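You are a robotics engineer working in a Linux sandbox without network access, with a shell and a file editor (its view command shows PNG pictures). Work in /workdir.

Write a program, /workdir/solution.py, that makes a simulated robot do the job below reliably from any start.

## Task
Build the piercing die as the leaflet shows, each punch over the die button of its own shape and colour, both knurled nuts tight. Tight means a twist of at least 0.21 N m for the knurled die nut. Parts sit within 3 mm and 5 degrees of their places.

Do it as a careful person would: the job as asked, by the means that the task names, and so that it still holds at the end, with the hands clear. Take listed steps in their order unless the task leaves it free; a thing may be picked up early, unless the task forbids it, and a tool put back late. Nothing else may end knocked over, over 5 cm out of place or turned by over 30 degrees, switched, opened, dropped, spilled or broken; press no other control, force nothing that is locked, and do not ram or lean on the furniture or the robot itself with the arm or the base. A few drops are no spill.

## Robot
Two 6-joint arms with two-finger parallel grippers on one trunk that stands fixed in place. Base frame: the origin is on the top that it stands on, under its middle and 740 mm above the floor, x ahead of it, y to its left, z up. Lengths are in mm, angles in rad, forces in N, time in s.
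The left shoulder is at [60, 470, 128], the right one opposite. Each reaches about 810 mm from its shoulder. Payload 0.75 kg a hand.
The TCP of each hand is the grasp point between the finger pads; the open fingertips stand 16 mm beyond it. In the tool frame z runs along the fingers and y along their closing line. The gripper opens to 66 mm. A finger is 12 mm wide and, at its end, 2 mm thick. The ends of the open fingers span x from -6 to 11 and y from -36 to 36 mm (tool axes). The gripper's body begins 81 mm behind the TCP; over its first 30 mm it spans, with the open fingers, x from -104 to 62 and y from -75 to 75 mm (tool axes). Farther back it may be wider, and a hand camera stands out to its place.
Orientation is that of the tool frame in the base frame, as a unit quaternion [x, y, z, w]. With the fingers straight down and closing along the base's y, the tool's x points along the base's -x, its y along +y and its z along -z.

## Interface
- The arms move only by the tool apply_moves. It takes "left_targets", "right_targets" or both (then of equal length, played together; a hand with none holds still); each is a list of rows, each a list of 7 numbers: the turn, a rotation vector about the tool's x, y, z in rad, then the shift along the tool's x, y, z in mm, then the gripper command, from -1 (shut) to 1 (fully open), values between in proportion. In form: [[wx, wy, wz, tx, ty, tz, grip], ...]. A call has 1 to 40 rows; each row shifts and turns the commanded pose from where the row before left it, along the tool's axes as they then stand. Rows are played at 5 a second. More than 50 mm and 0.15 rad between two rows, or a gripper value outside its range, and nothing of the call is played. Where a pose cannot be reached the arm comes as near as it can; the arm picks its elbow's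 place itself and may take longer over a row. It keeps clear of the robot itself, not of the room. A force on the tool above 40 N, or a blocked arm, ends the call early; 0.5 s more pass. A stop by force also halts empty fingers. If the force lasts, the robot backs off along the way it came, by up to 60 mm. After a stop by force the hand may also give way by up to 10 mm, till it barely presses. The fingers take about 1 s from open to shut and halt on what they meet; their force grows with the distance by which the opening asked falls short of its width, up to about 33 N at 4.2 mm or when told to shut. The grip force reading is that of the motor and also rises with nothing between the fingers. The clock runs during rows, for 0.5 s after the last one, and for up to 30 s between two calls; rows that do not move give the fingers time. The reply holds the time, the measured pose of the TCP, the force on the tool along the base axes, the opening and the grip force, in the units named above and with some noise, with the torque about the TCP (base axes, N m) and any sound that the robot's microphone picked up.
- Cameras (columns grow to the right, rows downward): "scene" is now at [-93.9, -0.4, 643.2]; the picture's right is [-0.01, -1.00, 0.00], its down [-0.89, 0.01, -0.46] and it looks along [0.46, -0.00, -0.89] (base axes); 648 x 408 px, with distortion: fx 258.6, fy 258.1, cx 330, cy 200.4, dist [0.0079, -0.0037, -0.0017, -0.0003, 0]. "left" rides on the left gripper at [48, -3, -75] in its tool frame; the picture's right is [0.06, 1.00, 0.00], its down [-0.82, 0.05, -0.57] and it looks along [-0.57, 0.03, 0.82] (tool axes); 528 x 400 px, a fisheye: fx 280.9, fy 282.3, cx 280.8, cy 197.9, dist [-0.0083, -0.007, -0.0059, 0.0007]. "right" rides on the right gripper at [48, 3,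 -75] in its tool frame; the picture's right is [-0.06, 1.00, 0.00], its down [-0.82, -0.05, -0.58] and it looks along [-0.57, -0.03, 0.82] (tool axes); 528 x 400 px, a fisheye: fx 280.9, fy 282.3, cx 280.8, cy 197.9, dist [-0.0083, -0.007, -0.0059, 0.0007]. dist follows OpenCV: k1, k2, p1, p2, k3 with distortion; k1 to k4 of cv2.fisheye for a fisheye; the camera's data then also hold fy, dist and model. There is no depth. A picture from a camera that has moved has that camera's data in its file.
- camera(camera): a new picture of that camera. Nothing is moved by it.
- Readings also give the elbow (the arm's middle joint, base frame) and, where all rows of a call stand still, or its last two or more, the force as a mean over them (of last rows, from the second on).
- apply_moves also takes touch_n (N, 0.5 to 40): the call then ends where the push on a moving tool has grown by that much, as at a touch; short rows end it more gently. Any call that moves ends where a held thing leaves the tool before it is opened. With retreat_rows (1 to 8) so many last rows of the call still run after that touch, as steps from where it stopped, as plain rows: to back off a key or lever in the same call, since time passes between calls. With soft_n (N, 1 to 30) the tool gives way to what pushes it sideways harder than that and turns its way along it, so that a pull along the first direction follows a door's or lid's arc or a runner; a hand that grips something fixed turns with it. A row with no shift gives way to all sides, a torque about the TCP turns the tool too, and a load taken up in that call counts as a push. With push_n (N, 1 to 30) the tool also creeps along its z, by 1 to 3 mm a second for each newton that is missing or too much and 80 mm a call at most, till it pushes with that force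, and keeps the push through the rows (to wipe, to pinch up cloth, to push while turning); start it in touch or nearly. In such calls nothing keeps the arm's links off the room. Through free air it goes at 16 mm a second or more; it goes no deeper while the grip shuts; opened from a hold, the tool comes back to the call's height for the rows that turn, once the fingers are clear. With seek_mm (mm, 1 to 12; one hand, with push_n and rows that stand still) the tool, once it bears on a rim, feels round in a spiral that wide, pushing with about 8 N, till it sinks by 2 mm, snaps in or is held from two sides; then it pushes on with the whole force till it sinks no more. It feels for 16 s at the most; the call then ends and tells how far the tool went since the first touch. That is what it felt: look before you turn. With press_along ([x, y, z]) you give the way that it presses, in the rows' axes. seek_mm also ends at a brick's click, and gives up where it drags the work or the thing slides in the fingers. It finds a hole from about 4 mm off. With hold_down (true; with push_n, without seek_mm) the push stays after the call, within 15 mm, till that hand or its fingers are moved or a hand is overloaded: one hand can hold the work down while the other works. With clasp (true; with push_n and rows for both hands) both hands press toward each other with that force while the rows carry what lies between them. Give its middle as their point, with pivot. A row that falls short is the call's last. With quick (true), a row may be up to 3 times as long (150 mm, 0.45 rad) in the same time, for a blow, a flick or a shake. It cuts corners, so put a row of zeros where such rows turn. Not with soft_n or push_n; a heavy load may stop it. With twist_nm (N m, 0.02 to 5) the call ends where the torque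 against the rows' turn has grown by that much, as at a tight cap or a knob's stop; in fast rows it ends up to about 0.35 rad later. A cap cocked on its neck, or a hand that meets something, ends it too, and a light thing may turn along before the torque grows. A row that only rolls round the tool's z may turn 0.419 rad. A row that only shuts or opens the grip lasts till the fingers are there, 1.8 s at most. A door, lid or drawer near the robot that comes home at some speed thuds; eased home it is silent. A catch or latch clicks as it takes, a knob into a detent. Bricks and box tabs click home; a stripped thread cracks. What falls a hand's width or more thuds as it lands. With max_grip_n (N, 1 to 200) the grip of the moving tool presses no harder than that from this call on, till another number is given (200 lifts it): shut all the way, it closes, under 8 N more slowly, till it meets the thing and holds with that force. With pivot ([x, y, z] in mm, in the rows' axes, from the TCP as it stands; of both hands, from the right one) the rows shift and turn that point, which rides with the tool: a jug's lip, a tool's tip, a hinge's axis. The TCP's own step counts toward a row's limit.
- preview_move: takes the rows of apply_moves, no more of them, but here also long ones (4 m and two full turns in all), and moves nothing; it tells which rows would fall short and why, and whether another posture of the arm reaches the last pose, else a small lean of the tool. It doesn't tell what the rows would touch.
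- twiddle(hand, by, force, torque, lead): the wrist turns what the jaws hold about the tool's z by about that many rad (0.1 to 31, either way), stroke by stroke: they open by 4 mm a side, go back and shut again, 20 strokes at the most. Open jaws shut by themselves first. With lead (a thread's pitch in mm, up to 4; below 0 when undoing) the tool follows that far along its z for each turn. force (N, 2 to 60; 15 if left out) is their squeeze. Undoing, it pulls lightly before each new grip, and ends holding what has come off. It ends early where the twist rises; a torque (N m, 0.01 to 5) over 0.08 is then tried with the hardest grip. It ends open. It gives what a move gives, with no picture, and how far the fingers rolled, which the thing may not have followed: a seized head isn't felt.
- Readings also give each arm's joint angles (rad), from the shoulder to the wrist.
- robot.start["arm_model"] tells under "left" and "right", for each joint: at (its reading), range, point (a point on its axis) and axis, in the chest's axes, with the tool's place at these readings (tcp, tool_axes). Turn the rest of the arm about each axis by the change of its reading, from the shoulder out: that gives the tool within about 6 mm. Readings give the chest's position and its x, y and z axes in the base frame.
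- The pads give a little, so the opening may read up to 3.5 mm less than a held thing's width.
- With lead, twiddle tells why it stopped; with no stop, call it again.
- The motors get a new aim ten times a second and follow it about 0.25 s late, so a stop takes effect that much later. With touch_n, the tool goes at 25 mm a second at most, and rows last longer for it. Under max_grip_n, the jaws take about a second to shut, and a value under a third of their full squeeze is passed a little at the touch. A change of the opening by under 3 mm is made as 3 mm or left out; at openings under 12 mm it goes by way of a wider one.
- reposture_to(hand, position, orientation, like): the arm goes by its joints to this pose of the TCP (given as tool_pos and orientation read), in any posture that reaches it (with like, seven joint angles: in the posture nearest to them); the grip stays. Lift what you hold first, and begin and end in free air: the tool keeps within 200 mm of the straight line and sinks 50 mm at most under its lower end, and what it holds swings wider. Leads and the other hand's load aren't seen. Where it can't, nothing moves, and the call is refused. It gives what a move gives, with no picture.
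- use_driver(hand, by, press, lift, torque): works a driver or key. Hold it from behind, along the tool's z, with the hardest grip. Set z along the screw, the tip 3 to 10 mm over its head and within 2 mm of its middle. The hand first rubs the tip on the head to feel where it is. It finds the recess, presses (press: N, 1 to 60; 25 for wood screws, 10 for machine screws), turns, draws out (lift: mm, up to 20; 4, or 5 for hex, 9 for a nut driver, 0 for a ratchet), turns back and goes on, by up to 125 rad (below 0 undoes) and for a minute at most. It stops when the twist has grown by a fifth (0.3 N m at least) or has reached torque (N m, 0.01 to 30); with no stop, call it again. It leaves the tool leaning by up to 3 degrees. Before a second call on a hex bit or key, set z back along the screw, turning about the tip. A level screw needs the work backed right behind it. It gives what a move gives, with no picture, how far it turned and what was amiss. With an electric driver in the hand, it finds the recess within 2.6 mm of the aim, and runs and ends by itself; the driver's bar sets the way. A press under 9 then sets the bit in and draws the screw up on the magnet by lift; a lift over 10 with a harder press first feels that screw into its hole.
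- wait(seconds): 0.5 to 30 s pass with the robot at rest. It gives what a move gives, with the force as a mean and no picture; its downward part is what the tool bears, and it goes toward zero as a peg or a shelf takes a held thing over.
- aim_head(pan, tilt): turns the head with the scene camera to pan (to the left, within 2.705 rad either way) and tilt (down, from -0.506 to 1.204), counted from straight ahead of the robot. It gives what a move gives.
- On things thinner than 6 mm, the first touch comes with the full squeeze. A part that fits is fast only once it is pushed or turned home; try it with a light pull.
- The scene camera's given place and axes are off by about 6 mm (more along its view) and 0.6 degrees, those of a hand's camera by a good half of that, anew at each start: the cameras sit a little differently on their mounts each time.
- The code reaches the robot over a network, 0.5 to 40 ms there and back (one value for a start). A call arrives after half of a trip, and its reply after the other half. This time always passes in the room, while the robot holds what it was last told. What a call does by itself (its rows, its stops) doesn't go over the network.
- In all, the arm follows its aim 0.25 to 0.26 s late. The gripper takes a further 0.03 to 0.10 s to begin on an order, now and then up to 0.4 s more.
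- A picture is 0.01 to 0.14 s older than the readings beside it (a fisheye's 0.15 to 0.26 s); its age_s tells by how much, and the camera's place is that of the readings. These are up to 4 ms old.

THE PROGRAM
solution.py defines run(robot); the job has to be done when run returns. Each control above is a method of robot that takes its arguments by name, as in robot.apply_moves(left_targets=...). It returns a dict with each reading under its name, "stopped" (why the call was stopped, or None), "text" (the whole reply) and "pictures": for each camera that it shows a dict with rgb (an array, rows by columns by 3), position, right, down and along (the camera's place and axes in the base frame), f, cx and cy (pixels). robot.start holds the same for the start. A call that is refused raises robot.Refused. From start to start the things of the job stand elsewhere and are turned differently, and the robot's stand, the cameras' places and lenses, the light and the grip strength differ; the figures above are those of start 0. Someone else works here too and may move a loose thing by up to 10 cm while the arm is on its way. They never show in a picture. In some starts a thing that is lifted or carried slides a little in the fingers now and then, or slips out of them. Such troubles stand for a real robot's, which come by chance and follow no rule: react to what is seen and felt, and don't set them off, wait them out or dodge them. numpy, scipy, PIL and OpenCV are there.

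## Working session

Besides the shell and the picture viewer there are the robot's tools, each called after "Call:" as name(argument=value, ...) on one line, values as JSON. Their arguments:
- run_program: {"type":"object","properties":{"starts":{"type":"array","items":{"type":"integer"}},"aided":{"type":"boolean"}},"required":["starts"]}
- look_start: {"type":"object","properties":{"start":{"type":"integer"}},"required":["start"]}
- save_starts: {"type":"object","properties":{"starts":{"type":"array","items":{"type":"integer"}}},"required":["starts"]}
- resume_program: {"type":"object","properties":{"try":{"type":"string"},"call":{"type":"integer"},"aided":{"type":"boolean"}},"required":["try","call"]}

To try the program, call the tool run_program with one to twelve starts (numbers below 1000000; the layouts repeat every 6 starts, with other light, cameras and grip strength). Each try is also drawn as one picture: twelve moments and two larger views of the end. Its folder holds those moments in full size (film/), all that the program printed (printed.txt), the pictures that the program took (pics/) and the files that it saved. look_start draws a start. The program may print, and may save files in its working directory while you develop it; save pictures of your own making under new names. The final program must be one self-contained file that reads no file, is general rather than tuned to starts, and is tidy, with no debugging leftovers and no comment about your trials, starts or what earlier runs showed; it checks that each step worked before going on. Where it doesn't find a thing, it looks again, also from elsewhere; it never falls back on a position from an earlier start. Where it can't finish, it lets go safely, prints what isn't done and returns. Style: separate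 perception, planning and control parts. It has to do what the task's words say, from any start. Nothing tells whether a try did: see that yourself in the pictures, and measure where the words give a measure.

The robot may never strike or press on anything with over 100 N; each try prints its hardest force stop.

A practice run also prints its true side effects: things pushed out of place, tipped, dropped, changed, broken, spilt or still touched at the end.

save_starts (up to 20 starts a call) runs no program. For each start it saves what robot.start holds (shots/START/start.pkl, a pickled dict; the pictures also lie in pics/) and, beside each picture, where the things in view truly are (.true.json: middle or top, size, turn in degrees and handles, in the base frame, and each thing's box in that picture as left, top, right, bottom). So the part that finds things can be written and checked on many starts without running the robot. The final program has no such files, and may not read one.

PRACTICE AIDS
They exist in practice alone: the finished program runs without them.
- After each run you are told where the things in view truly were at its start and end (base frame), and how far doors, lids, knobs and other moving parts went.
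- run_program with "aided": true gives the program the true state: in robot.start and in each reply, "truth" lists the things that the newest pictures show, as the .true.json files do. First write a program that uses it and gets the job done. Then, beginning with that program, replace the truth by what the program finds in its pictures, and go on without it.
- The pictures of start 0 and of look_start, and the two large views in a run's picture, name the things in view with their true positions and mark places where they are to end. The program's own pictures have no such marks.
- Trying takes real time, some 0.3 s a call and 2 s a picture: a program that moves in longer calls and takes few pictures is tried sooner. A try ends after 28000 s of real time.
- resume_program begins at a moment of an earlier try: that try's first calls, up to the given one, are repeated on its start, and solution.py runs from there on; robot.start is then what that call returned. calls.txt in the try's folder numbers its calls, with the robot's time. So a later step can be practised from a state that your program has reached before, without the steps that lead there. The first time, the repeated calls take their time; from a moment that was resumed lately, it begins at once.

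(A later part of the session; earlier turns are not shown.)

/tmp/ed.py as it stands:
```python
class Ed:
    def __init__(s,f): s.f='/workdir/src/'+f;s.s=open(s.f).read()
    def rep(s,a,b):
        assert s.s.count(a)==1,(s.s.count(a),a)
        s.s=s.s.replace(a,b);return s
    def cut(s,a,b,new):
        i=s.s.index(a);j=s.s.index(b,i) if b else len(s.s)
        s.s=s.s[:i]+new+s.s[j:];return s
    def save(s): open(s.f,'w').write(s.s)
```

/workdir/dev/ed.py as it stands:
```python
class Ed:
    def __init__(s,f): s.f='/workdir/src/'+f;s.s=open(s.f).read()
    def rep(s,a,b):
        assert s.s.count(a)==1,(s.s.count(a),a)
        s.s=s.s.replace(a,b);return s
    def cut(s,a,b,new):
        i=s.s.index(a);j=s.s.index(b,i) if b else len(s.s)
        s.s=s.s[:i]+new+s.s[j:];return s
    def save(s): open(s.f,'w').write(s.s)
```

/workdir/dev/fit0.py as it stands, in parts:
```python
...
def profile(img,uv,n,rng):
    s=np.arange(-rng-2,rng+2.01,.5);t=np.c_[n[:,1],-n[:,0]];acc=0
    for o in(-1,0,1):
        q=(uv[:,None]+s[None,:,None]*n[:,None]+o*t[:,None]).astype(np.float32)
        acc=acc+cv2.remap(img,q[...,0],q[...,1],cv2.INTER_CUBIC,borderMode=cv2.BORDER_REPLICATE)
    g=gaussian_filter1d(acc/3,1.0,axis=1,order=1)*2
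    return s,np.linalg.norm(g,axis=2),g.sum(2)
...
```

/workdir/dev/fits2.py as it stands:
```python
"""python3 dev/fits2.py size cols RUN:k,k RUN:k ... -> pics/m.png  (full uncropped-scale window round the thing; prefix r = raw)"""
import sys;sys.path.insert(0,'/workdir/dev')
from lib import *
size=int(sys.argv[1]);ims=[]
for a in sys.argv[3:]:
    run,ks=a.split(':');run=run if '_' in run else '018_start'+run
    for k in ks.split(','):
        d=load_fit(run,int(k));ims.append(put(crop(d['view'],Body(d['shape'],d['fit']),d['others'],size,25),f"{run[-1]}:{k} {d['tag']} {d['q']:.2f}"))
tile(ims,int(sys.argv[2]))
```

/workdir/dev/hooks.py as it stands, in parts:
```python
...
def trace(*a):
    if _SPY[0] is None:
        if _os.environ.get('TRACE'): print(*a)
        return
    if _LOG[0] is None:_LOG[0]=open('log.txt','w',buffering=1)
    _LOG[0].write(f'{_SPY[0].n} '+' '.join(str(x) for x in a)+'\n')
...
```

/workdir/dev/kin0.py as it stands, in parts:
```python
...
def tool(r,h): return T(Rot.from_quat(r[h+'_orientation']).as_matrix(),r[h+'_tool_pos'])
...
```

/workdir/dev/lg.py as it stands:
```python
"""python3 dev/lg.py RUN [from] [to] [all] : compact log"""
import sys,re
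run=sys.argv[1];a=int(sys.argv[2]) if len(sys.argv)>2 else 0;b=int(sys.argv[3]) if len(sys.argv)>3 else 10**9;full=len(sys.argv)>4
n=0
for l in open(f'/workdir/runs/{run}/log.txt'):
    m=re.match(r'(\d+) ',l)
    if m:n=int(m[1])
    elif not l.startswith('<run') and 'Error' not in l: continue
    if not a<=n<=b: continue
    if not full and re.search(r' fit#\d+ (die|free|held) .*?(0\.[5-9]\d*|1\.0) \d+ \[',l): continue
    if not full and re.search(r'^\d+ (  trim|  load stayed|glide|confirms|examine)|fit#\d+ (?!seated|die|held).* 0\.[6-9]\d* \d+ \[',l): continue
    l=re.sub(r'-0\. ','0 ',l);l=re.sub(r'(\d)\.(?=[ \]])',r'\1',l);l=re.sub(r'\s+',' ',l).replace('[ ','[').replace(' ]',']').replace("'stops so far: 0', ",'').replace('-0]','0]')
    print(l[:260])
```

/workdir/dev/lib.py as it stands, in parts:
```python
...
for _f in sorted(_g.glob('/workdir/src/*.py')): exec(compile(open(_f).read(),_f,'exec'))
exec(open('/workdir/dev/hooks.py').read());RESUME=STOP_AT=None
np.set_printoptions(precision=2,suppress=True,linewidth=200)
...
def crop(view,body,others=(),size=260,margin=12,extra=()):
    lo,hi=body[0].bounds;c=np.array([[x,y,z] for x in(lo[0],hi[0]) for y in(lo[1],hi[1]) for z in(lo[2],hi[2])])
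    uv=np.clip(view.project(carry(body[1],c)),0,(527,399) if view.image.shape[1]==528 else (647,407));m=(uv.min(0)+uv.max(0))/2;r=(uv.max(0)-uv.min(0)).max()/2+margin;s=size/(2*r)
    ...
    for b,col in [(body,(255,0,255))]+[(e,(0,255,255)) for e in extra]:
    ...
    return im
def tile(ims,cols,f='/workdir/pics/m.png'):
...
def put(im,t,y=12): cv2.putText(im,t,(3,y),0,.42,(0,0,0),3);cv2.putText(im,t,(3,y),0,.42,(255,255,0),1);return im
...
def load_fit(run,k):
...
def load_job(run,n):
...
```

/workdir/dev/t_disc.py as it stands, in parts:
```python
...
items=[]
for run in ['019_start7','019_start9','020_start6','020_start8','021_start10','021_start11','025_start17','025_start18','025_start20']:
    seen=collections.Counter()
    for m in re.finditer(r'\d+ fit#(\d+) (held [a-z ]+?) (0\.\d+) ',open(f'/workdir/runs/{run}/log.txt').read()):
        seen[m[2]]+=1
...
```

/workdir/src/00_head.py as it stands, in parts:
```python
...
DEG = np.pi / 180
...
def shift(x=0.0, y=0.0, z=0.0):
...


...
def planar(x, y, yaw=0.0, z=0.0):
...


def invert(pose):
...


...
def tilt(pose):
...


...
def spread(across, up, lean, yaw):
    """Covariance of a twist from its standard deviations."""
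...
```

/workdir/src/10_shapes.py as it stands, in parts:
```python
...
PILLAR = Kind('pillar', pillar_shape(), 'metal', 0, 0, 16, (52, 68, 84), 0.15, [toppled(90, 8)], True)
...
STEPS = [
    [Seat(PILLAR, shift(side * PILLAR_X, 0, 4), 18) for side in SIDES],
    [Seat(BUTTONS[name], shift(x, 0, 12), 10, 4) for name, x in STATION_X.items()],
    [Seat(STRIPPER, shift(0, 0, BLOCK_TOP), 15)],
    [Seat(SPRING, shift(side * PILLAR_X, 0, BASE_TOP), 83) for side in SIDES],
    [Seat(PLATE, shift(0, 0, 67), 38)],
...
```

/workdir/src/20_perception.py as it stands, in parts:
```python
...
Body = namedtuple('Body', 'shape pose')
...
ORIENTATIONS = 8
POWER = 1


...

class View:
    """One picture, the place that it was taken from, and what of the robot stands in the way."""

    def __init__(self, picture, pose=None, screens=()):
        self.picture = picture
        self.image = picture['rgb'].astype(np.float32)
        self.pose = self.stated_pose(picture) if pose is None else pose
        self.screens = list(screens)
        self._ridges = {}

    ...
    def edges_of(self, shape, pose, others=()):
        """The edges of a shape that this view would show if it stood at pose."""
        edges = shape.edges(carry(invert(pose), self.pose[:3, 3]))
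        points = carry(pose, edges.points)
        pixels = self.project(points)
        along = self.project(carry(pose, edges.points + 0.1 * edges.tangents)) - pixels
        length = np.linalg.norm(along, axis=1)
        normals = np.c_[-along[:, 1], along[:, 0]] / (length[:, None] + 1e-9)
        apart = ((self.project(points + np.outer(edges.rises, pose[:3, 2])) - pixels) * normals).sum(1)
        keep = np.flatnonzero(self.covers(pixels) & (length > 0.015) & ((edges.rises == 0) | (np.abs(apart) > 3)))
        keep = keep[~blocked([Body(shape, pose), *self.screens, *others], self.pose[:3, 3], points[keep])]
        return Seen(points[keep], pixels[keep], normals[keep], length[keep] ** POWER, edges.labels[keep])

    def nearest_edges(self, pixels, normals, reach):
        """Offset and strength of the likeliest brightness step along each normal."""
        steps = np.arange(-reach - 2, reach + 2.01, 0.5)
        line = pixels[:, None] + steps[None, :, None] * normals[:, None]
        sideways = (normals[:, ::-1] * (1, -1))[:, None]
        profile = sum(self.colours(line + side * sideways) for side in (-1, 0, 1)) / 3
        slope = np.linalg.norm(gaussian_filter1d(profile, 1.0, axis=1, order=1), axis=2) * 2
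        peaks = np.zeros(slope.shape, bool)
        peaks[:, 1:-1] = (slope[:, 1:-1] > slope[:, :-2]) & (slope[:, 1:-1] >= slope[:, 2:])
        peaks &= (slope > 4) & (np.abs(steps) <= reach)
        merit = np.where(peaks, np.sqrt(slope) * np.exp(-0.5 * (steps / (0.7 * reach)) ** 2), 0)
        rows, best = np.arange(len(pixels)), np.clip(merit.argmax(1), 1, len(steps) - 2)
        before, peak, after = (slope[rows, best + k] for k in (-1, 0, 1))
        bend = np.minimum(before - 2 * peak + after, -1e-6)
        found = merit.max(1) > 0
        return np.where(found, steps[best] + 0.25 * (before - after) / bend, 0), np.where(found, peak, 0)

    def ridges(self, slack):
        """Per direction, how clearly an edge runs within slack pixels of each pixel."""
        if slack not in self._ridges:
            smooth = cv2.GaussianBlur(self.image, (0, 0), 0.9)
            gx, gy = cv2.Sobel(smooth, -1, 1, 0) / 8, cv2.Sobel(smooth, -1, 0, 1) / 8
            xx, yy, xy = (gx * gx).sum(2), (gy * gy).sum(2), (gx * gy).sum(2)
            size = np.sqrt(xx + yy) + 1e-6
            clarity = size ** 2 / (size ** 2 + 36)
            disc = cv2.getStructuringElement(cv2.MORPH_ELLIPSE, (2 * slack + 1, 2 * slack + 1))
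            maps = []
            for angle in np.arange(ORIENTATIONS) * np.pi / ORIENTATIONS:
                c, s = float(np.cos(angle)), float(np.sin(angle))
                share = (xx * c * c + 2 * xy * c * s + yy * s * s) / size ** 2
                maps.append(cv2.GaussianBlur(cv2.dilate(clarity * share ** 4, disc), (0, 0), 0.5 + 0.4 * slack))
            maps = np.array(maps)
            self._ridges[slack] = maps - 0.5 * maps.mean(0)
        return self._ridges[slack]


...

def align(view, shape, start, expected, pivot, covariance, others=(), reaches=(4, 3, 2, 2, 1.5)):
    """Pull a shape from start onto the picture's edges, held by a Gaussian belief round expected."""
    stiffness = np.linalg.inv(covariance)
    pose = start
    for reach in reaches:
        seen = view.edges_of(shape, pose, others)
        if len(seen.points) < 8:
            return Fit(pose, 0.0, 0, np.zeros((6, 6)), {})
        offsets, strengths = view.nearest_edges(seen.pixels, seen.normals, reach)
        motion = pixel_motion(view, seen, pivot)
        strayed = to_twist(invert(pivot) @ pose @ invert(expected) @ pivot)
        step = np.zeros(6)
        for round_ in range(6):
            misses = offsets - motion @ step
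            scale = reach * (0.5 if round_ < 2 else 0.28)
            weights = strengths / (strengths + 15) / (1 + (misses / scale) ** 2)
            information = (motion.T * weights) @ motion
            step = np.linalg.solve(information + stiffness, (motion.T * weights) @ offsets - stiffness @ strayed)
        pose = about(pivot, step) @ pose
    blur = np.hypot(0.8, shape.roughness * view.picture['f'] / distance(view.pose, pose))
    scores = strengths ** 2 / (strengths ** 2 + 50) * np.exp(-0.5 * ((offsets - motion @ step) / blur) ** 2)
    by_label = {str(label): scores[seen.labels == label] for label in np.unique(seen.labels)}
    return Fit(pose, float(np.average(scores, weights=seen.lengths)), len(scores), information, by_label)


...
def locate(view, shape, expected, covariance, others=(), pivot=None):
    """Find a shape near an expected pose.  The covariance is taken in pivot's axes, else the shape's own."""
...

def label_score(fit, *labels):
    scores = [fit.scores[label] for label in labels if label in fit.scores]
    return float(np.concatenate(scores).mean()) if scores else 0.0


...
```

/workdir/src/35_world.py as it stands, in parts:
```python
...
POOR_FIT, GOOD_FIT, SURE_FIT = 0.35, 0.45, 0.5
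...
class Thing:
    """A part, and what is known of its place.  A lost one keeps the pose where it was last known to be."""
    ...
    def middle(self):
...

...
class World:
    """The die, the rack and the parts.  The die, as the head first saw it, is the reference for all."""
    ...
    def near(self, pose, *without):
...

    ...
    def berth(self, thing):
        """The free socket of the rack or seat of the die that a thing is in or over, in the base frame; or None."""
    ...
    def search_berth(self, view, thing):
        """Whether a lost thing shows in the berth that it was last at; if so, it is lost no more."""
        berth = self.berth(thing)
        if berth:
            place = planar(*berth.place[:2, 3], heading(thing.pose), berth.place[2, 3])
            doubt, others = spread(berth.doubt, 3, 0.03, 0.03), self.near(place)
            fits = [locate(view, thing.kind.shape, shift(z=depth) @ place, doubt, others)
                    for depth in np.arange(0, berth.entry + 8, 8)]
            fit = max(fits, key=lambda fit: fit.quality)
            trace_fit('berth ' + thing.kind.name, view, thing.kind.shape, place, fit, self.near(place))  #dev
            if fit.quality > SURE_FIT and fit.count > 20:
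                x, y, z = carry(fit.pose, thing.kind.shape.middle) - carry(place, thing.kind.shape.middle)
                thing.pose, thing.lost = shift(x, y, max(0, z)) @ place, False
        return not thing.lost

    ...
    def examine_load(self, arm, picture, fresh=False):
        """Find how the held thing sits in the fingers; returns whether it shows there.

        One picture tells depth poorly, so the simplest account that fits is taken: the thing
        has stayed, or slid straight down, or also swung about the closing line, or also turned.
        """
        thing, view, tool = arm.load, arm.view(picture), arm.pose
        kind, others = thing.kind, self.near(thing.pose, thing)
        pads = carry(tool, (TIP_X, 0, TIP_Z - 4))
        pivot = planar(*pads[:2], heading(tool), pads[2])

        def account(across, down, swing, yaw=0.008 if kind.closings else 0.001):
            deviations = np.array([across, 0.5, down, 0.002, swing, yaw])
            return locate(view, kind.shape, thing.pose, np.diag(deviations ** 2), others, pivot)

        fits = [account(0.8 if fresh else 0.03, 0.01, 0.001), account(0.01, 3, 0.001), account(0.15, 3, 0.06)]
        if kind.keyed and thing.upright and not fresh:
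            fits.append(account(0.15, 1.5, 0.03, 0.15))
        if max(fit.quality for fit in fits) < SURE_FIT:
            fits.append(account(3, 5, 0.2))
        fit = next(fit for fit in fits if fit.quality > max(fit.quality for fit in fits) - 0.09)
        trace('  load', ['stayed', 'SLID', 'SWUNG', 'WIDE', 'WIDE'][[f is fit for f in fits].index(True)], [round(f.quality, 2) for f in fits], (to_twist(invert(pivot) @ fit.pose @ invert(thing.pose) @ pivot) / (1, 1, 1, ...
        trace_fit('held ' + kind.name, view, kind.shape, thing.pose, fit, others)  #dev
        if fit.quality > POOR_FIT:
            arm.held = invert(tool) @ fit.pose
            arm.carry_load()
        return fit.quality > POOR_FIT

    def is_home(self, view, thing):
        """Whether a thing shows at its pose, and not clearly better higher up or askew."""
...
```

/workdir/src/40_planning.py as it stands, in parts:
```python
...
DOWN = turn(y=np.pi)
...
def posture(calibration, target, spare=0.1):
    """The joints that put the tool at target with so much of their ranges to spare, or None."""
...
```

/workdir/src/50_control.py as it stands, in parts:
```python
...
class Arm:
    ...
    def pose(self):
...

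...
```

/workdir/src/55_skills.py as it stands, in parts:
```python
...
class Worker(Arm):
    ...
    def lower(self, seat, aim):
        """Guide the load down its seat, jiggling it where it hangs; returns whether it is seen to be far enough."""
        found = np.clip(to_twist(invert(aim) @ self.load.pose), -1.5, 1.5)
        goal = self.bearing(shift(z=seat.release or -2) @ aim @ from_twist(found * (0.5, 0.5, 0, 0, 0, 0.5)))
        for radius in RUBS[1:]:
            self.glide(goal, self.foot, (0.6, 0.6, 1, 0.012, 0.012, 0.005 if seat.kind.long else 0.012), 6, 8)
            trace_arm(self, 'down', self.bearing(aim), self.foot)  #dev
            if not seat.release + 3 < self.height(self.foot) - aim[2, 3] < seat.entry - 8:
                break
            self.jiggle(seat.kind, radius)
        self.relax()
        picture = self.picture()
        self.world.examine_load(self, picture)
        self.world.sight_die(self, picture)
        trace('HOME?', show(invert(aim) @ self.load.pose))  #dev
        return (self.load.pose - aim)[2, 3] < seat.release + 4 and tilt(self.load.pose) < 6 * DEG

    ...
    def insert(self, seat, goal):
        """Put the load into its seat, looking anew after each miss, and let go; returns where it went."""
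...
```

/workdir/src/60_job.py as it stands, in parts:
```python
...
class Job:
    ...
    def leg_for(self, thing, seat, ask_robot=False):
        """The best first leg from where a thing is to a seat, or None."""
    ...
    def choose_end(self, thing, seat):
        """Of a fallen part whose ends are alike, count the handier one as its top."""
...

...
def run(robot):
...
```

```bash
cd /workdir && python3 - <<'E'
import sys;sys.path.insert(0,'dev')
from ed import Ed
e=Ed('20_perception.py')
e.rep("length[keep] ** POWER","length[keep]").rep("POWER = 1\n","")
e.rep('''class View:
    """One picture''','''def gain(brightness):
    """How much more a step counts in the dark."""
    return ((np.maximum(brightness, 0) + 4) / 104) ** -0.4


class View:
    """One picture''')
e.rep('''        peaks &= (slope > 4) & (np.abs(steps) <= reach)
        merit = np.where(peaks, np.sqrt(slope) * np''','''        strength = slope * gain(gaussian_filter1d(profile.mean(2), 3.0, axis=1))
        peaks &= (strength > 4) & (np.abs(steps) <= reach)
        merit = np.where(peaks, np.sqrt(strength) * np''')
e.rep("np.where(found, peak, 0)","np.where(found, strength[rows, best], 0)")
e.rep("            clarity = size ** 2 / (size ** 2 + 36)\n","            clarity = size ** 2 / (size ** 2 + (6 / gain(smooth.mean(2))) ** 2)\n")
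e.save()
e=Ed('35_world.py')
e.cut('''        def account(across, down''','''        trace('  load',''','''        def account(around, across, down, swing, yaw=0.008 if kind.closings else 0.001):
            deviations = np.array([across, 0.5, down, 0.002, swing, yaw])
            return locate(view, kind.shape, around, np.diag(deviations ** 2), others, pivot)

        def simplest(fits):
            return next(fit for fit in fits if fit.quality > max(fit.quality for fit in fits) - (0.14 if fresh else 0.09))

        fits = [account(thing.pose, 0.8 if fresh else 0.03, 0.01, 0.001),
                account(thing.pose, 0.01, 9 if kind.tall else 3, 0.001)]
        fits.append(account(simplest(fits).pose, 0.15, 3, 0.06))
        if kind.keyed and thing.upright and not fresh:
            fits.append(account(simplest(fits).pose, 0.15, 1.5, 0.03, 0.15))
        if simplest(fits).quality < SURE_FIT:
            wide = account(thing.pose, 3, 7, 0.2)
            fits.append(wide._replace(quality=wide.quality - 0.04))
        fit = simplest(fits)
''')
e.save()
e=Ed('55_skills.py')
e.rep("return (self.load.pose - aim)[2, 3] < seat.release + 4 and","return -4.5 < (self.load.pose - aim)[2, 3] < seat.release + 4 and")
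e.save()
E
cat > /tmp/a.py <<'E'
import sys,os;sys.path.insert(0,'dev')
from lib import *
os.environ['TRACE']='1'
class A: pass
def replay(run,ks,fresh0=True):
    held=None;ims=[]
    for i,k in enumerate(ks):
        d=load_fit(run,k);v=d['view'];tool=v.screens[0].pose
        if held is None: held=invert(tool)@d['expected']
        a=A();a.load=Thing(d['kind'],tool@held);a.view=lambda p:v;a.pose=tool;a.held=held;a.carry_load=lambda:None
        W=World([]);W.near=lambda *x:d['others'];print(k,end=' ');t=time.time()
        W.examine_load(a,None,fresh0 and i==0);held=a.held
        ims.append(put(crop(v,Body(d['shape'],tool@held),d['others'],320,25),f'{run[-2:]}:{k}'))
    return ims
ims=replay('025_start19',[18,19,21,23,25,27,29])+replay('025_start20',[18,19,21,23,25,27,29,33])
tile(ims,5)
d=load_fit('025_start19',32);W=World([]);W.near=lambda *x:d['others'];print(W.is_home(d['view'],Thing(PILLAR,d['expected'])))
E
python3 /tmp/a.py
```

```text
18   load stayed [0.73, 0.72, 0.72] [-0.3 -0.3 -0.  -0.   0.   0. ]
19   load SLID [0.32, 0.76, 0.79] [ -0.   -0.3 -18.5  -0.2   0.   -0. ]
21   load SLID [0.38, 0.54, 0.59] [-0.  -0.2  5.3 -0.2  0.  -0. ]
23   load SWUNG [0.34, 0.46, 0.54, 0.62] [ 0.   0.3  3.9 -0.2  1.   0. ]
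25   load SWUNG [0.24, 0.37, 0.52] [-2.9  1.  26.5 -0.  -7.4 -0. ]
27   load WIDE [0.33, 0.4, 0.5, 0.69] [-3.2 -0.5  2.3 -0.3 -1.4  0. ]
29   load stayed [0.74, 0.74, 0.74] [ 0.  -0.  -0.  -0.1 -0.   0. ]
18   load stayed [0.54, 0.54, 0.56] [-0.1 -0.4  0.   0.   0.   0. ]
19   load stayed [0.49, 0.49, 0.56, 0.5] [-0.   0.4 -0.   0.2  0.   0. ]
21   load stayed [0.56, 0.56, 0.59] [-0.  -0.   0.   0.1  0.   0. ]
23   load SLID [0.47, 0.57, 0.58] [-0.   0.1 -0.3 -0.1 -0.  -0. ]
25   load SLID [0.32, 0.53, 0.58] [ 0.  -0.   0.6 -0.   0.  -0. ]
27   load SWUNG [0.32, 0.44, 0.56] [ 0.   0.1 -0.1 -0.2  1.8  0. ]
29   load SLID [0.41, 0.55, 0.61] [ 0.  -0.  -0.5 -0.1 -0.  -0. ]
33   load SWUNG [0.27, 0.32, 0.61] [-0.   0.1  1.8 -0.  -4.  -0. ]
False
```

View /workdir/pics/m.png

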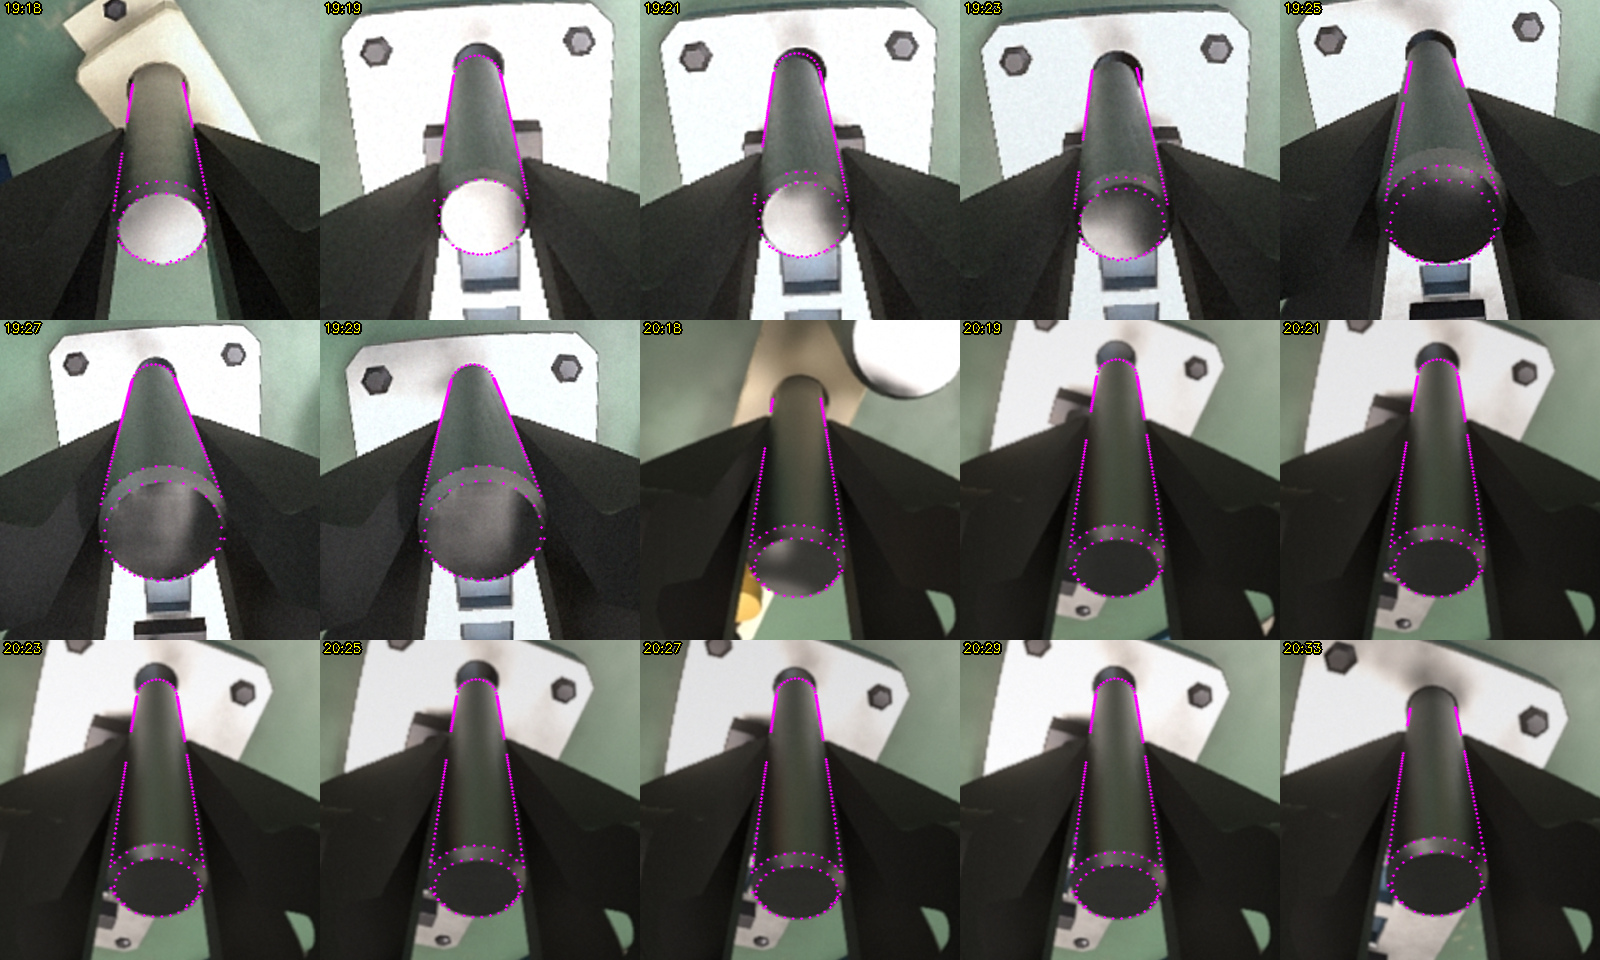

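```bash
cd /workdir && grep -n "SETBACK" runs/025_start{18,20}/log.txt | cut -c1-120; python3 dev/lg.py 025_start18 455 530 | cut -c1-210; echo; python3 dev/lg.py 025_start20 932 1050 | cut -c1-210
```

```text
runs/025_start18/log.txt:279:485 SETBACK the stripper has slipped out of the fingers
runs/025_start20/log.txt:635:954 SETBACK the round punch has slipped out of the fingers
455 home 16 [0.68 -1.15 2.98] [-0.1 -0.2 -0.1] lead [0 45 7 20 10 -2] F [2 10 22] 
456 home 21 [0.55 -0.96 2.47] [0 -0.2 -0.1] lead [0 57 11 19 15 -2] F [3 11 25] 
457 home 25 [0.55 -0.96 2.47] [0 -0.2 -0.1] lead [0 66 16 19 15 -2] F [0 -4 26] 
458 home 29 [0.58 -0.94 2.03] [0.1 -0.2 -0.1] lead [0 75 18 20 18 -1] F [3 16 35] 
459 lost aim ['stops so far: 1, the hardest at 40 N', 'stopped in row 4 (right hand): the force on the tool passed its limit at 40 N (the readings are from after the stop); the commanded pose is now the measure
460 rebase ['stops so far: 1, the hardest at 40 N'] [0.1 0.1 -0.1 0 0.1 0.1] 
460 home 33 [0.63 -0.81 1.43] [0.2 -0.1 -0.2] lead [0 0 0 1 0 -1] F [0 -2 8] 
463 CHECKPOINT fitting the stripper robot 555s real 629s 
464 leg stripper right final 0.9 [287.2 -164.6 19 8 -7.8 91] 
478 grasp [-0.72 -0.29 -0.27] [-0.2 0.2 0.4] lead [4 0 0 -4 -11 6] F [1 1 14] 
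480 gap 41.8 
484 lost aim ['stops so far: 1, the hardest at 40 N', 'stopped in row 6 (right hand): the held thing left the tool; the commanded pose is now the measured one'] 
485 rebase ['stops so far: 1, the hardest at 40 N'] [0.1 0 0.4 0 0 0] 
485 SETBACK the stripper has slipped out of the fingers 
488 CHECKPOINT fitting the stripper robot 583s real 660s 
492 search stripper [287 -167 5] t0 m0.78 q0.88; [287 -167 5] t0 m0.67 q0.76; [288 -201 5] t0 m0.13 q0.47; [285 -131 5] t0 m0.12 q0.46; 
496 search stripper [287 -167 5] t0 m0.78 q0.85; [287 -167 5] t0 m0.59 q0.65; [286 -133 5] t0 m0.12 q0.40; [286 -133 5] t0 m0.11 q0.37; 
497 leg stripper right final 0.9 [286.9 -166.3 19 8 -7.8 91.5] 
509 grasp [0.19 0.14 -0.13] [0.2 0.5 0.1] lead [3 0 3 0 -6 6] F [0 0 5] 
511 gap 41.8 

934 leg round punch left final 0.0 [235.5 239.5 63 0 0 -60.6] 
948 grasp [-0.79 0.11 -0.17] [0.1 0.1 -0.2] lead [-5 -31 1 0 1 1] F [8 -13 -3] 
950 gap 20.7 
953 lost aim ['stops so far: 1, the hardest at 40 N', 'stopped in row 2 (left hand): the held thing left the tool; the commanded pose is now the measured one'] 
954 rebase ['stops so far: 1, the hardest at 40 N'] [0 0.1 0 -0.1 0 0.1] 
954 SETBACK the round punch has slipped out of the fingers 
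957 CHECKPOINT fitting the round punch robot 1104s real 1315s 
961 search round punch 
966 fit#153 berth round punch 0.57 96 [-1.2 5.8 6.7 -0.4 0 0] 
967 leg round punch left final 0.0 [233.4 245 69.7 0 0 -75.6] 
971 fit#154 round punch 0.58 96 [1.2 0.1 -0.3 0 0 0] 
973 fit#155 round punch 0.51 103 [-0.7 -0.2 -0.3 0 0 0] 
977 fit#156 round punch 0.48 107 [-0.2 -0.1 -0.7 -0.1 0 0] 
981 grasp [-0.27 -0.08 -0.36] [0.3 0.4 0.5] lead [1 -33 0 -5 0 -2] F [5 -9 -7] 
983 gap 20.5 
984 load SWUNG [0.45, 0.45, 0.57] [0.1 -0.5 -1.9 0 5.6 0] 
992 load SWUNG [0.36, 0.36, 0.53] [0.1 -0.3 1.4 0 -8.3 0] 
1013 lined [-0.08 -0.38 2.45] [0.3 0.1 0] lead [1 -10 -9 -2 5 0] F [0 -2 2] 
1018 sunk [-0.51 1.35 -8.99] [1.8 0.4 0] lead [1 -6 -9 -2 4 0] F [-4 15 -4] 
1026 down [-0.48 0.61 6.1] [-0.1 -0.2 -0.1] lead [-2 13 7 1 3 -1] F [3 -16 22] 
1027 rubbed 3 
1031 down [-0.45 1.82 4.98] [0.1 0 -0.1] lead [1 14 6 -3 -1 4] F [0 -3 17] 
1032 rubbed 4.5 
1036 down [-0.31 1.62 4.14] [0.1 0.1 0.1] lead [2 13 7 -3 -1 1] F [0 0 14] 
1037 rubbed 6 
1039 load SLID [0.45, 0.61, 0.61] [0 0.7 -1 0 0 0] 
1039 HOME? [3.2 -0.4 2.1 0.1 -0.4 -0.1] 
1044 fit#167 seated round punch 0.6 98 [0.6 1.6 0 -0.1 0 0] 
1044 CHECKPOINT fitting the diamond punch robot 1206s real 1620s 
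1045 leg diamond punch left final 0.1 [234.2 199.2 63 0 0 -75.6] 
```

```bash
cd /workdir && for r in 17 18 20; do echo == $r; grep -E "CHECKPOINT tight|stroke|WALKED|eased|seated nut|free nut" runs/025_start$r/log.txt | cut -c1-110; grep "turned" runs/025_start$r/log.txt | sed -E 's/.*turned \[ *[-0-9.]+ +[-0-9.]+ +([0-9.]+) *\] roll ([-0-9.]+) lag ([-0-9]+) twist ([-0-9.]+).*/\1:\4/' | tr '\n' ' '; echo; grep -c MISS runs/025_start$r/log.txt; done
```

```text
== 17
1229 CHECKPOINT tightening the nuts robot 1401s real 2171s
1240 stroke -2.511991338309895 2.588008661690105
1430 CHECKPOINT tightening the nuts robot 1650s real 3117s
1441 stroke -2.483777838366903 2.4662221616330964
1693 eased [ 164.5 -110.6  111.3] roll -1.03 lag -25 twist -0.02 F [ 0 -1  1] 26.4  
1697 CHECKPOINT tightening the nuts robot 1987s real 4556s
1708 stroke -2.5168598269607854 2.5831401730392143
1786 fit#232 seated nut 0.81 127 [ 0.9 -0.6  0.1 -0.   0.   0. ]
1786 fit#233 free nut 0.81 128 [ 0.6 -0.7  0.7  0.1  1.   0. ]
1786 CHECKPOINT tightening the nuts robot 2102s real 4970s
1797 stroke -2.492949132414968 2.4570508675850316
1825 fit#237 seated nut 0.78 130 [-0.5 -0.   0.1 -0.  -0.  -0. ]
1825 fit#238 free nut 0.8 130 [-0.5 -0.2  0.5 -0.5 -0.7 -0. ]
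1825 CHECKPOINT tightening the nuts robot 2149s real 5099s
1836 stroke -2.517858856736512 2.5821411432634878
1860 fit#242 seated nut 0.78 128 [ 0.6 -0.   0.  -0.   0.   0. ]
1860 fit#243 free nut 0.79 128 [ 0.5 -0.   0.2 -0.1  0.8 -0. ]
109.5:0.07 108.8:0.07 109.6:0.07 108.6:0.04 108.9:0.04 112.1:0.04 109.7:0.09 110.3:0.09 109.8:0.13 110.2:0.06 109.9:0.14 109.9:0.07 109.2:0.11 109.1:0.45 108.9:0.1 109.4:0.31 110.:0.42 110.1:0.46 109.:0.5 
1
== 18
1193 CHECKPOINT tightening the nuts robot 1358s real 1985s
1205 stroke -2.4607920510162993 2.489207948983701
1384 CHECKPOINT tightening the nuts robot 1600s real 3019s
1395 stroke -2.5568697004457643 2.5431302995542353
1645 eased [138.7 115.8 112. ] roll 0.97 lag 22 twist -0.1 F [-2  6  0] 26.3  
1649 CHECKPOINT tightening the nuts robot 1943s real 4542s
1659 stroke -2.5969348100545226 2.503065189945477
1724 fit#225 seated nut 0.66 130 [ 0.4  0.3 -0.   0.   0.  -0. ]
1724 fit#226 free nut 0.68 130 [ 0.4  0.2 -0.4  0.5  0.7 -0. ]
1724 CHECKPOINT tightening the nuts robot 2037s real 4943s
1735 stroke -2.575938575631095 2.5240614243689046
1764 fit#230 seated nut 0.73 129 [ 0.6  1.  -0.1 -0.   0.   0. ]
1764 fit#231 free nut 0.72 129 [ 0.5  0.8 -0.4 -0.6  0.8  0. ]
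1764 CHECKPOINT tightening the nuts robot 2087s real 5072s
1775 stroke -2.4570603641292776 2.492939635870722
1795 WALKED None 3.5215279943196878
1818 WALKED None 3.7627004282087615
1840 fit#235 seated nut 0.74 126 [-0.1 -0.3 -0.  -0.  -0.  -0. ]
1840 fit#236 free nut 0.74 126 [-0.1 -0.3 -0.  -0.1 -0.3 -0. ]
108.7:0.1 110.2:0.11 109.9:0.11 109.8:0.18 109.4:0.1 110.:0.07 109.5:0.01 109.4:0.04 111.2:0.14 110.:0.14 109.8:0.1 109.4:0.08 109.1:0.15 110.2:0.4 110.1:0.13 109.1:0.44 110.:0.43 109.6:0.13 108.7:0.35 109.3:0.44 
0
== 20
1398 CHECKPOINT tightening the nuts robot 1620s real 2424s
1407 stroke -2.465969020290993 2.4840309797090065
1585 CHECKPOINT tightening the nuts robot 1855s real 3288s
1596 stroke -2.5381304483834546 2.561869551616545
1848 eased [158.2 -46.3 110.8] roll -0.94 lag 7 twist -0.05 F [0 6 0] 26.4  
1852 CHECKPOINT tightening the nuts robot 2205s real 4639s
1863 stroke -2.452078004205728 2.4979219957942718
1923 fit#250 seated nut 0.74 128 [ 1.1  0.1 -0.1 -0.   0.   0. ]
1923 fit#251 free nut 0.73 127 [ 0.9  0.1 -0.6 -0.4  0.8 -0. ]
1923 CHECKPOINT tightening the nuts robot 2295s real 4947s
1935 stroke -2.5341028800964067 2.565897119903593
1963 fit#255 seated nut 0.71 129 [ 0.1 -0.2  0.  -0.   0.   0. ]
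1963 fit#256 free nut 0.71 130 [ 0.  -0.3  0.2  0.   0.3 -0. ]
1963 CHECKPOINT tightening the nuts robot 2351s real 5082s
1974 stroke -2.4629661333789485 2.487033866621051
1996 fit#260 seated nut 0.75 126 [ 1.2 -0.   0.1 -0.   0.   0. ]
1996 fit#261 free nut 0.75 127 [ 0.9 -0.1  0.9 -0.   1.1  0. ]
110.4:0.08 109.9:0.04 109.4:0.11 110.:0.08 109.3:0.05 112.3:0.01 110.:0.03 109.2:0.1 109.4:0.09 107.3:0.11 110.1:0.13 109.5:0.11 111.2:0.09 111.4:0.45 109.5:0.13 110.3:0.5 107.4:0.48 110.7:0.49 
4
```

```bash
cd /workdir && python3 dev/lg.py 025_start18 1700 1843 | grep -E "wind|turned|WALK|round nut|CHECK" | sed -E 's/ F \[.*//' | cut -c1-90 | awk '{printf "%s | ", $0} NR%2==0{print ""}' | tail -48; python3 dev/fits2.py 400 4 025_start20:150,153,154,156,157,158,164,167
```

```text
1702 wind [137.8 -1.5 110.8] roll -2.55 lag 4 twist 0.08 | 1703 wind [137.7 -1.3 111] roll -2.21 lag 1 twist 0.07 | 
1704 wind [137.4 -1.3 110.8] roll -1.87 lag 6 twist 0.05 | 1705 wind [137.2 -0.9 110.5] roll -1.52 lag 0 twist 0.06 | 
1706 wind [137.3 -0.5 110.5] roll -1.17 lag -1 twist 0.03 | 1707 wind [137.4 -0.2 110.4] roll -0.82 lag 1 twist 0.02 | 
1708 wind [137.6 0.1 110.2] roll -0.47 lag 1 twist 0.04 | 1709 wind [137.8 0.1 109.9] roll -0.11 lag -4 twist 0.04 | 
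1710 wind [138.1 0.4 109.9] roll 0.23 lag 2 twist 0.11 | 1711 wind [138.5 0.4 110] roll 0.54 lag 4 twist 0.12 | 
1712 wind [138.7 0 109.8] roll 0.84 lag 1 twist 0.09 | 1713 wind [138.6 -0.1 109.5] roll 1.16 lag 4 twist 0.13 | 
1714 wind [138.6 -0.4 109.5] roll 1.46 lag 4 twist 0.11 | 1715 wind [138.9 -0.5 109.3] roll 1.76 lag 1 twist 0.21 | 
1716 wind [139 -0.6 109.2] roll 1.98 lag 8 twist 0.15 | 1717 wind [138.6 -0.6 109.1] roll 2.25 lag 15 twist 0.31 | 
1718 wind [138.3 -0.5 109.1] roll 2.38 lag 20 twist 0.46 | 1719 wind [138.3 -0.4 109.1] roll 2.42 lag 24 twist 0.44 | 
1719 turned [138.3 -0.4 109.1] roll 2.42 lag 24 twist 0.44 | 1724 CHECKPOINT tightening the nuts robot 2037s real 4943s  | 
1742 round nut [-0.12 0.39 0.3] [-0.2 0.4 0] lead [11 -8 23 0 6 16] | 1747 wind [138.3 115.6 111.1] roll 2.52 lag 2 twist 0.15 | 
1748 wind [138.3 115.8 111.2] roll 2.24 lag 1 twist 0.07 | 1749 wind [137.9 116.2 111] roll 1.91 lag -4 twist 0.04 | 
1750 wind [138.1 116.1 110.6] roll 1.56 lag -2 twist 0.04 | 1751 wind [138.2 116.3 110.6] roll 1.2 lag 1 twist 0.1 | 
1752 wind [138.2 116.6 110.5] roll 0.9 lag -7 twist 0.2 | 1753 wind [138.3 116.7 110.4] roll 0.67 lag -9 twist 0.2 | 
1754 wind [138.4 116.8 110.4] roll 0.43 lag -10 twist 0.27 | 1755 wind [138.4 116.9 110.1] roll 0.25 lag -9 twist 0.31 | 
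1756 wind [138.5 117 110.1] roll 0.12 lag -15 twist 0.35 | 1757 wind [138.7 117 110.1] roll 0.03 lag -21 twist 0.41 | 
1758 wind [138.7 117 110.1] roll -0.01 lag -21 twist 0.41 | 1759 wind [138.7 116.9 110] roll -0.07 lag -18 twist 0.43 | 
1759 turned [138.7 116.9 110] roll -0.07 lag -18 twist 0.43 | 1764 CHECKPOINT tightening the nuts robot 2087s real 5072s  | 
1782 round nut [-1.18 1.44 0.11] [0.3 0 0] lead [-7 -59 21 3 -7 -8] | 1788 wind [139.1 -0.1 111] roll -2.4 lag -4 twist 0.05 | 
1789 wind [139.1 -0.6 110.5] roll -2.06 lag 8 twist 0.18 | 1790 wind [137.1 -0.7 110.2] roll -1.81 lag 13 twist 0.26 | 
1791 wind [136.2 -0.5 109.9] roll -1.63 lag 18 twist 0.33 | 1792 wind [135.8 0.1 110] roll -1.5 lag 8 twist 0.21 | 
1793 wind [135.5 0.4 109.8] roll -1.28 lag 10 twist 0.23 | 1794 wind [133.9 1.8 109.6] roll -1.08 lag 22 twist 0.4 | 
1795 wind [133.4 2.6 109.6] roll -1.0 lag 4 twist 0.13 | 1795 WALKED None 3.5215279943196878  | 
1795 turned [133.4 2.6 109.6] roll -1.0 lag 4 twist 0.13 | 1803 round nut [0.2 0.82 1.06] [0.4 0.6 0] lead [-8 -56 15 3 1 -11] | 
1809 wind [137.9 -1.4 110.7] roll -2.42 lag 4 twist 0.09 | 1810 wind [137.8 -1.3 109.8] roll -2.11 lag 9 twist 0.33 | 
1811 wind [137.6 -1.3 109.5] roll -2.0 lag 8 twist 0.18 | 1812 wind [136.7 -1.3 109.2] roll -1.77 lag 23 twist 0.38 | 
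1813 wind [136.3 -1.2 109.2] roll -1.7 lag 20 twist 0.39 | 1814 wind [136.5 -1.3 109] roll -1.64 lag 17 twist 0.37 | 
1815 wind [136.3 -1 108.9] roll -1.56 lag 10 twist 0.27 | 1816 wind [136 -0.8 108.8] roll -1.4 lag 3 twist 0.12 | 
1817 wind [134.4 1.1 108.9] roll -1.14 lag 24 twist 0.49 | 1818 wind [133.7 1.7 108.7] roll -1.09 lag 16 twist 0.35 | 
1818 WALKED None 3.7627004282087615  | 1818 turned [133.7 1.7 108.7] roll -1.09 lag 16 twist 0.35 | 
1826 round nut [-0.56 -0.87 -0.21] [-0.3 -0.2 0] lead [-9 -58 23 -3 -14 -15] | 1832 wind [137.2 -2.1 110.8] roll -2.39 lag -4 twist 0.05 | 
1833 wind [135.9 -2.3 109.7] roll -2.08 lag 13 twist 0.27 | 1834 wind [134.8 -2.1 109.4] roll -1.92 lag 4 twist 0.12 | 
1835 wind [133.2 -1.3 109.3] roll -1.65 lag 21 twist 0.44 | 1835 turned [133.2 -1.3 109.3] roll -1.65 lag 21 twist 0.44 | 
```

View /workdir/pics/m.png

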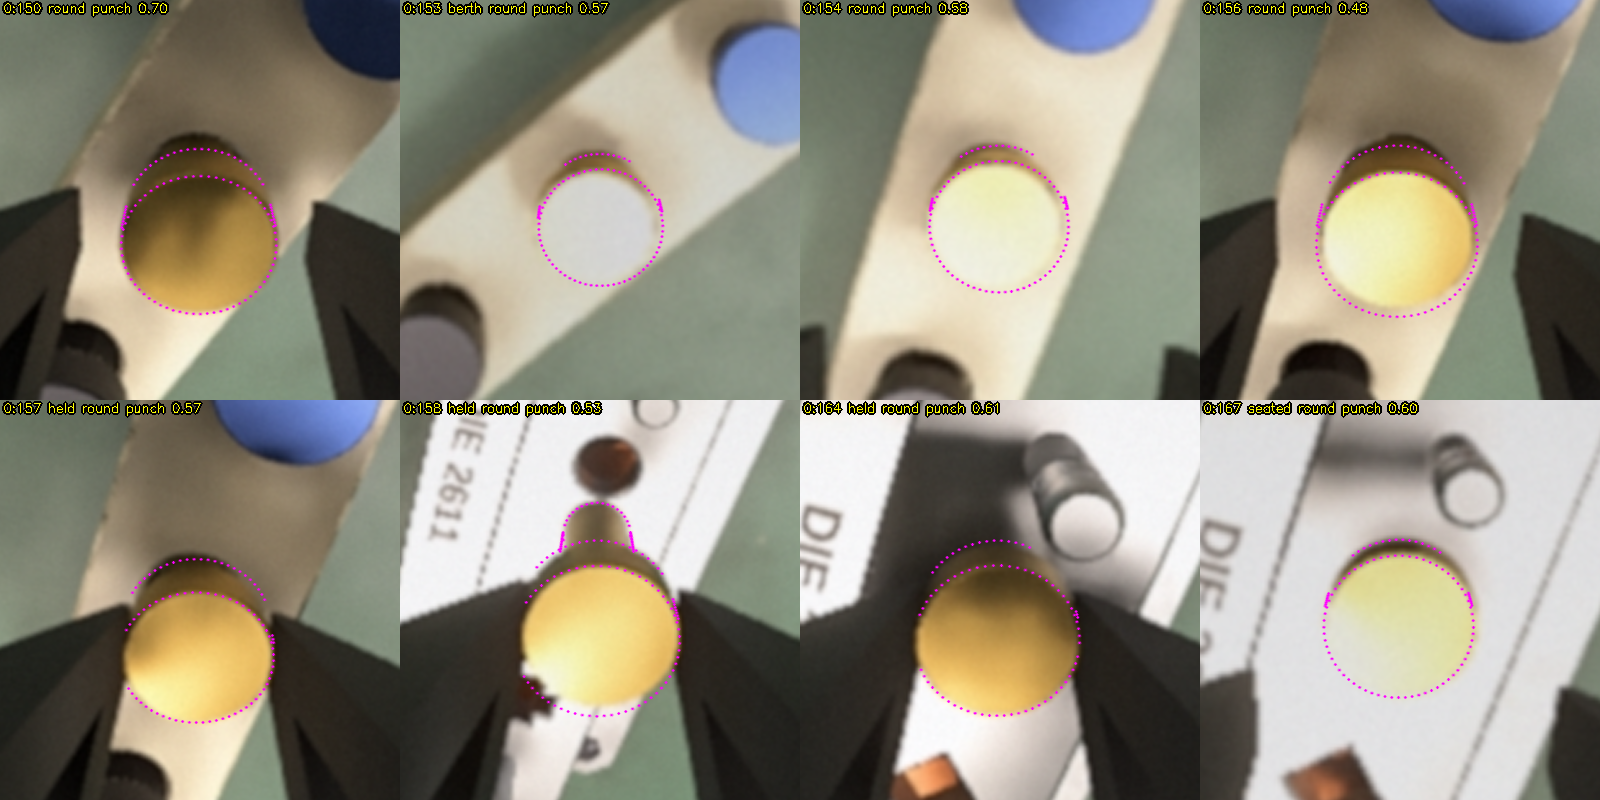

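```bash
cd /workdir && python3 - <<'E'
import sys;sys.path.insert(0,'dev')
from ed import Ed
e=Ed('20_perception.py')
e.rep('''def label_score(''','''def simplest(fits, margin=0.09):
    """The first of some fits that none of the others beats clearly."""
    return next(fit for fit in fits if fit.quality > max(fit.quality for fit in fits) - margin)


def label_score(''')
e.save()
e=Ed('35_world.py')
e.rep('''        def simplest(fits):
            return next(fit for fit in fits if fit.quality > max(fit.quality for fit in fits) - (0.14 if fresh else 0.09))

''','')
e.rep("        fit = simplest(fits)\n","        fit = simplest(fits, 0.14 if fresh else 0.09)\n")
e.rep('''            doubt, others = spread(berth.doubt, 3, 0.03, 0.03), self.near(place)
            fits = [locate(view, thing.kind.shape, shift(z=depth) @ place, doubt, others)
                    for depth in np.arange(0, berth.entry + 8, 8)]
            fit = max(fits, key=lambda fit: fit.quality)
''','''            heights = [(0, 0.3), *((height, 3) for height in np.arange(4, berth.entry + 8, 8))]
            fit = simplest([locate(view, thing.kind.shape, shift(z=height) @ place,
                                   spread(berth.doubt, doubt, 0.02, 0.03), self.near(place)) for height, doubt in heights])
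''')
e.save()
E
cat > dev/t_lying.py <<'E'
import sys,os,re;sys.path.insert(0,'/workdir/dev')
from lib import *
run=sys.argv[1]
L=open(f'/workdir/runs/{run}/log.txt').read()
prev=None
for n,name in re.findall(r'(\d+) CHECKPOINT (fi?o?u?nd [a-z ]+?) robot',L):
    job=load_job(run,int(n));W=job.world
    if name.startswith('find'): prev=[i for i,t in enumerate(W.things) if t.lost];continue
    t=W.things[prev[0]]
    if t.upright or t.pose[0,3]>800: continue
    stage=next(i for i,ss in enumerate(STEPS) if any(s.kind is t.kind for s in ss))
    seat=next(s for s in STEPS[stage] if s.kind is t.kind)
    for i,ss in enumerate(STEPS[:stage+1]):
        for s in ss:
            if s is seat or (i==stage and (STEPS[stage].index(s)>STEPS[stage].index(seat) or s.kind is t.kind)): continue
            o=next(x for x in W.things if x.kind is s.kind and not x.seat and x is not t);o.seat=s;o.pose=W.die@s.place
    for a in job.arms.values(): a.joints=posture(a.calibration,planar(300,380*a.sign,0,260)@DOWN)
    print(run[-2:],n,t.kind.name,t.middle.round(),round(tilt(t.pose)/DEG),end=': ',flush=True)
    for hop in range(4):
        t0=time.time();job.choose_end(t,seat);leg=job.leg_for(t,seat)
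        if not leg: print('NONE',f'{time.time()-t0:.0f}s',end='');break
        sl=lambda p:round(np.degrees(np.arccos(-(p@leg.hold)[2,2])))
        print(leg.side,'final' if leg.final else f'-> {leg.goal[:2,3].round()} t{tilt(leg.goal)/DEG:.0f}',f'c{leg.cost:.1f} slant {sl(t.pose)}/{sl(leg.goal)} {time.time()-t0:.0f}s',end=' | ',flush=True)
        if leg.final: break
        t.pose=leg.goal
    print()
E
(python3 dev/t_lying.py 024_start13 > /tmp/l13.txt 2>&1 & timeout 560 python3 dev/t_lying.py 024_start15 > /tmp/l15.txt 2>&1; wait); cat /tmp/l13.txt /tmp/l15.txt
```

```text
Traceback (most recent call last):
  File "/workdir/dev/t_lying.py", line 15, in <module>
    if s is seat or (i==stage and (STEPS[stage].index(s)>STEPS[stage].index(seat) or s.kind is t.kind)): continue
                                   ~~~~~~~~~~~~~~~~~~^^^
ValueError: The truth value of an array with more than one element is ambiguous. Use a.any() or a.all()
Traceback (most recent call last):
  File "/workdir/dev/t_lying.py", line 15, in <module>
    if s is seat or (i==stage and (STEPS[stage].index(s)>STEPS[stage].index(seat) or s.kind is t.kind)): continue
                                   ~~~~~~~~~~~~~~~~~~^^^
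ValueError: The truth value of an array with more than one element is ambiguous. Use a.any() or a.all()
```

```bash
cd /workdir && sed -i 's/STEPS\[stage\].index(s)>STEPS\[stage\].index(seat)/[id(x) for x in ss].index(id(s))>[id(x) for x in ss].index(id(seat))/' dev/t_lying.py && (timeout 560 python3 dev/t_lying.py 024_start13 > /tmp/l13.txt 2>&1 & timeout 560 python3 dev/t_lying.py 024_start15 > /tmp/l15.txt 2>&1; wait); cat /tmp/l13.txt /tmp/l15.txt
```

```text
13 143 pillar [ -14. -361.    8.] 90: NONE 72s
13 177 spring [205. -76.  13.] 90: right final c13.9 slant 40/50 10s | 
13 213 spring [297.  80.  13.] 90: left final c14.9 slant 40/50 10s | 
13 254 round punch [ 206. -329.    9.] 84: right -> [330.   0.] t84 c32.8 slant 6/6 3s | right -> [240.   0.] t0 c26.1 slant 34/50 3s | left final c0.3 slant 0/0 0s | 
15 124 pillar [404. -90.   8.] 90: left final c30.3 slant 40/50 33s | 
15 167 pillar [162. 323.   8.] 90: left final c16.4 slant 40/50 31s | 
15 201 spring [ 74. 208.  13.] 90: left final c12.5 slant 40/50 10s | 
15 232 spring [ 79. 124.  13.] 90: left -> [315. -30.] t90 c35.6 slant 0/0 14s | left final c14.1 slant 40/50 9s | 
15 271 round punch [188. 138.   9.] 84: NONE 6s
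15 346 cross punch [343. 179.  10.] 85: left -> [255.   0.] t0 c78.7 slant 35/50 3s | right final c0.4 slant 0/0 0s | 
```

```bash
cd /workdir && cat > /tmp/a.py <<'E'
import sys,os,re;sys.path.insert(0,'/workdir/dev')
from lib import *
ims=[]
for run,n in (('024_start15',271),('024_start13',143),('024_start15',346),('024_start15',232)):
    L=open(f'/workdir/runs/{run}/log.txt').read()
    k=int(re.findall(rf'\n{n} fit#(\d+) search',L)[-1]);d=load_fit(run,k)
    ims.append(put(crop(d['view'],Body(d['shape'],d['fit']),d['others'],400,70),f'{run} {n}'))
tile(ims,4)
E
python3 /tmp/a.py
```

```text
(no output)
```

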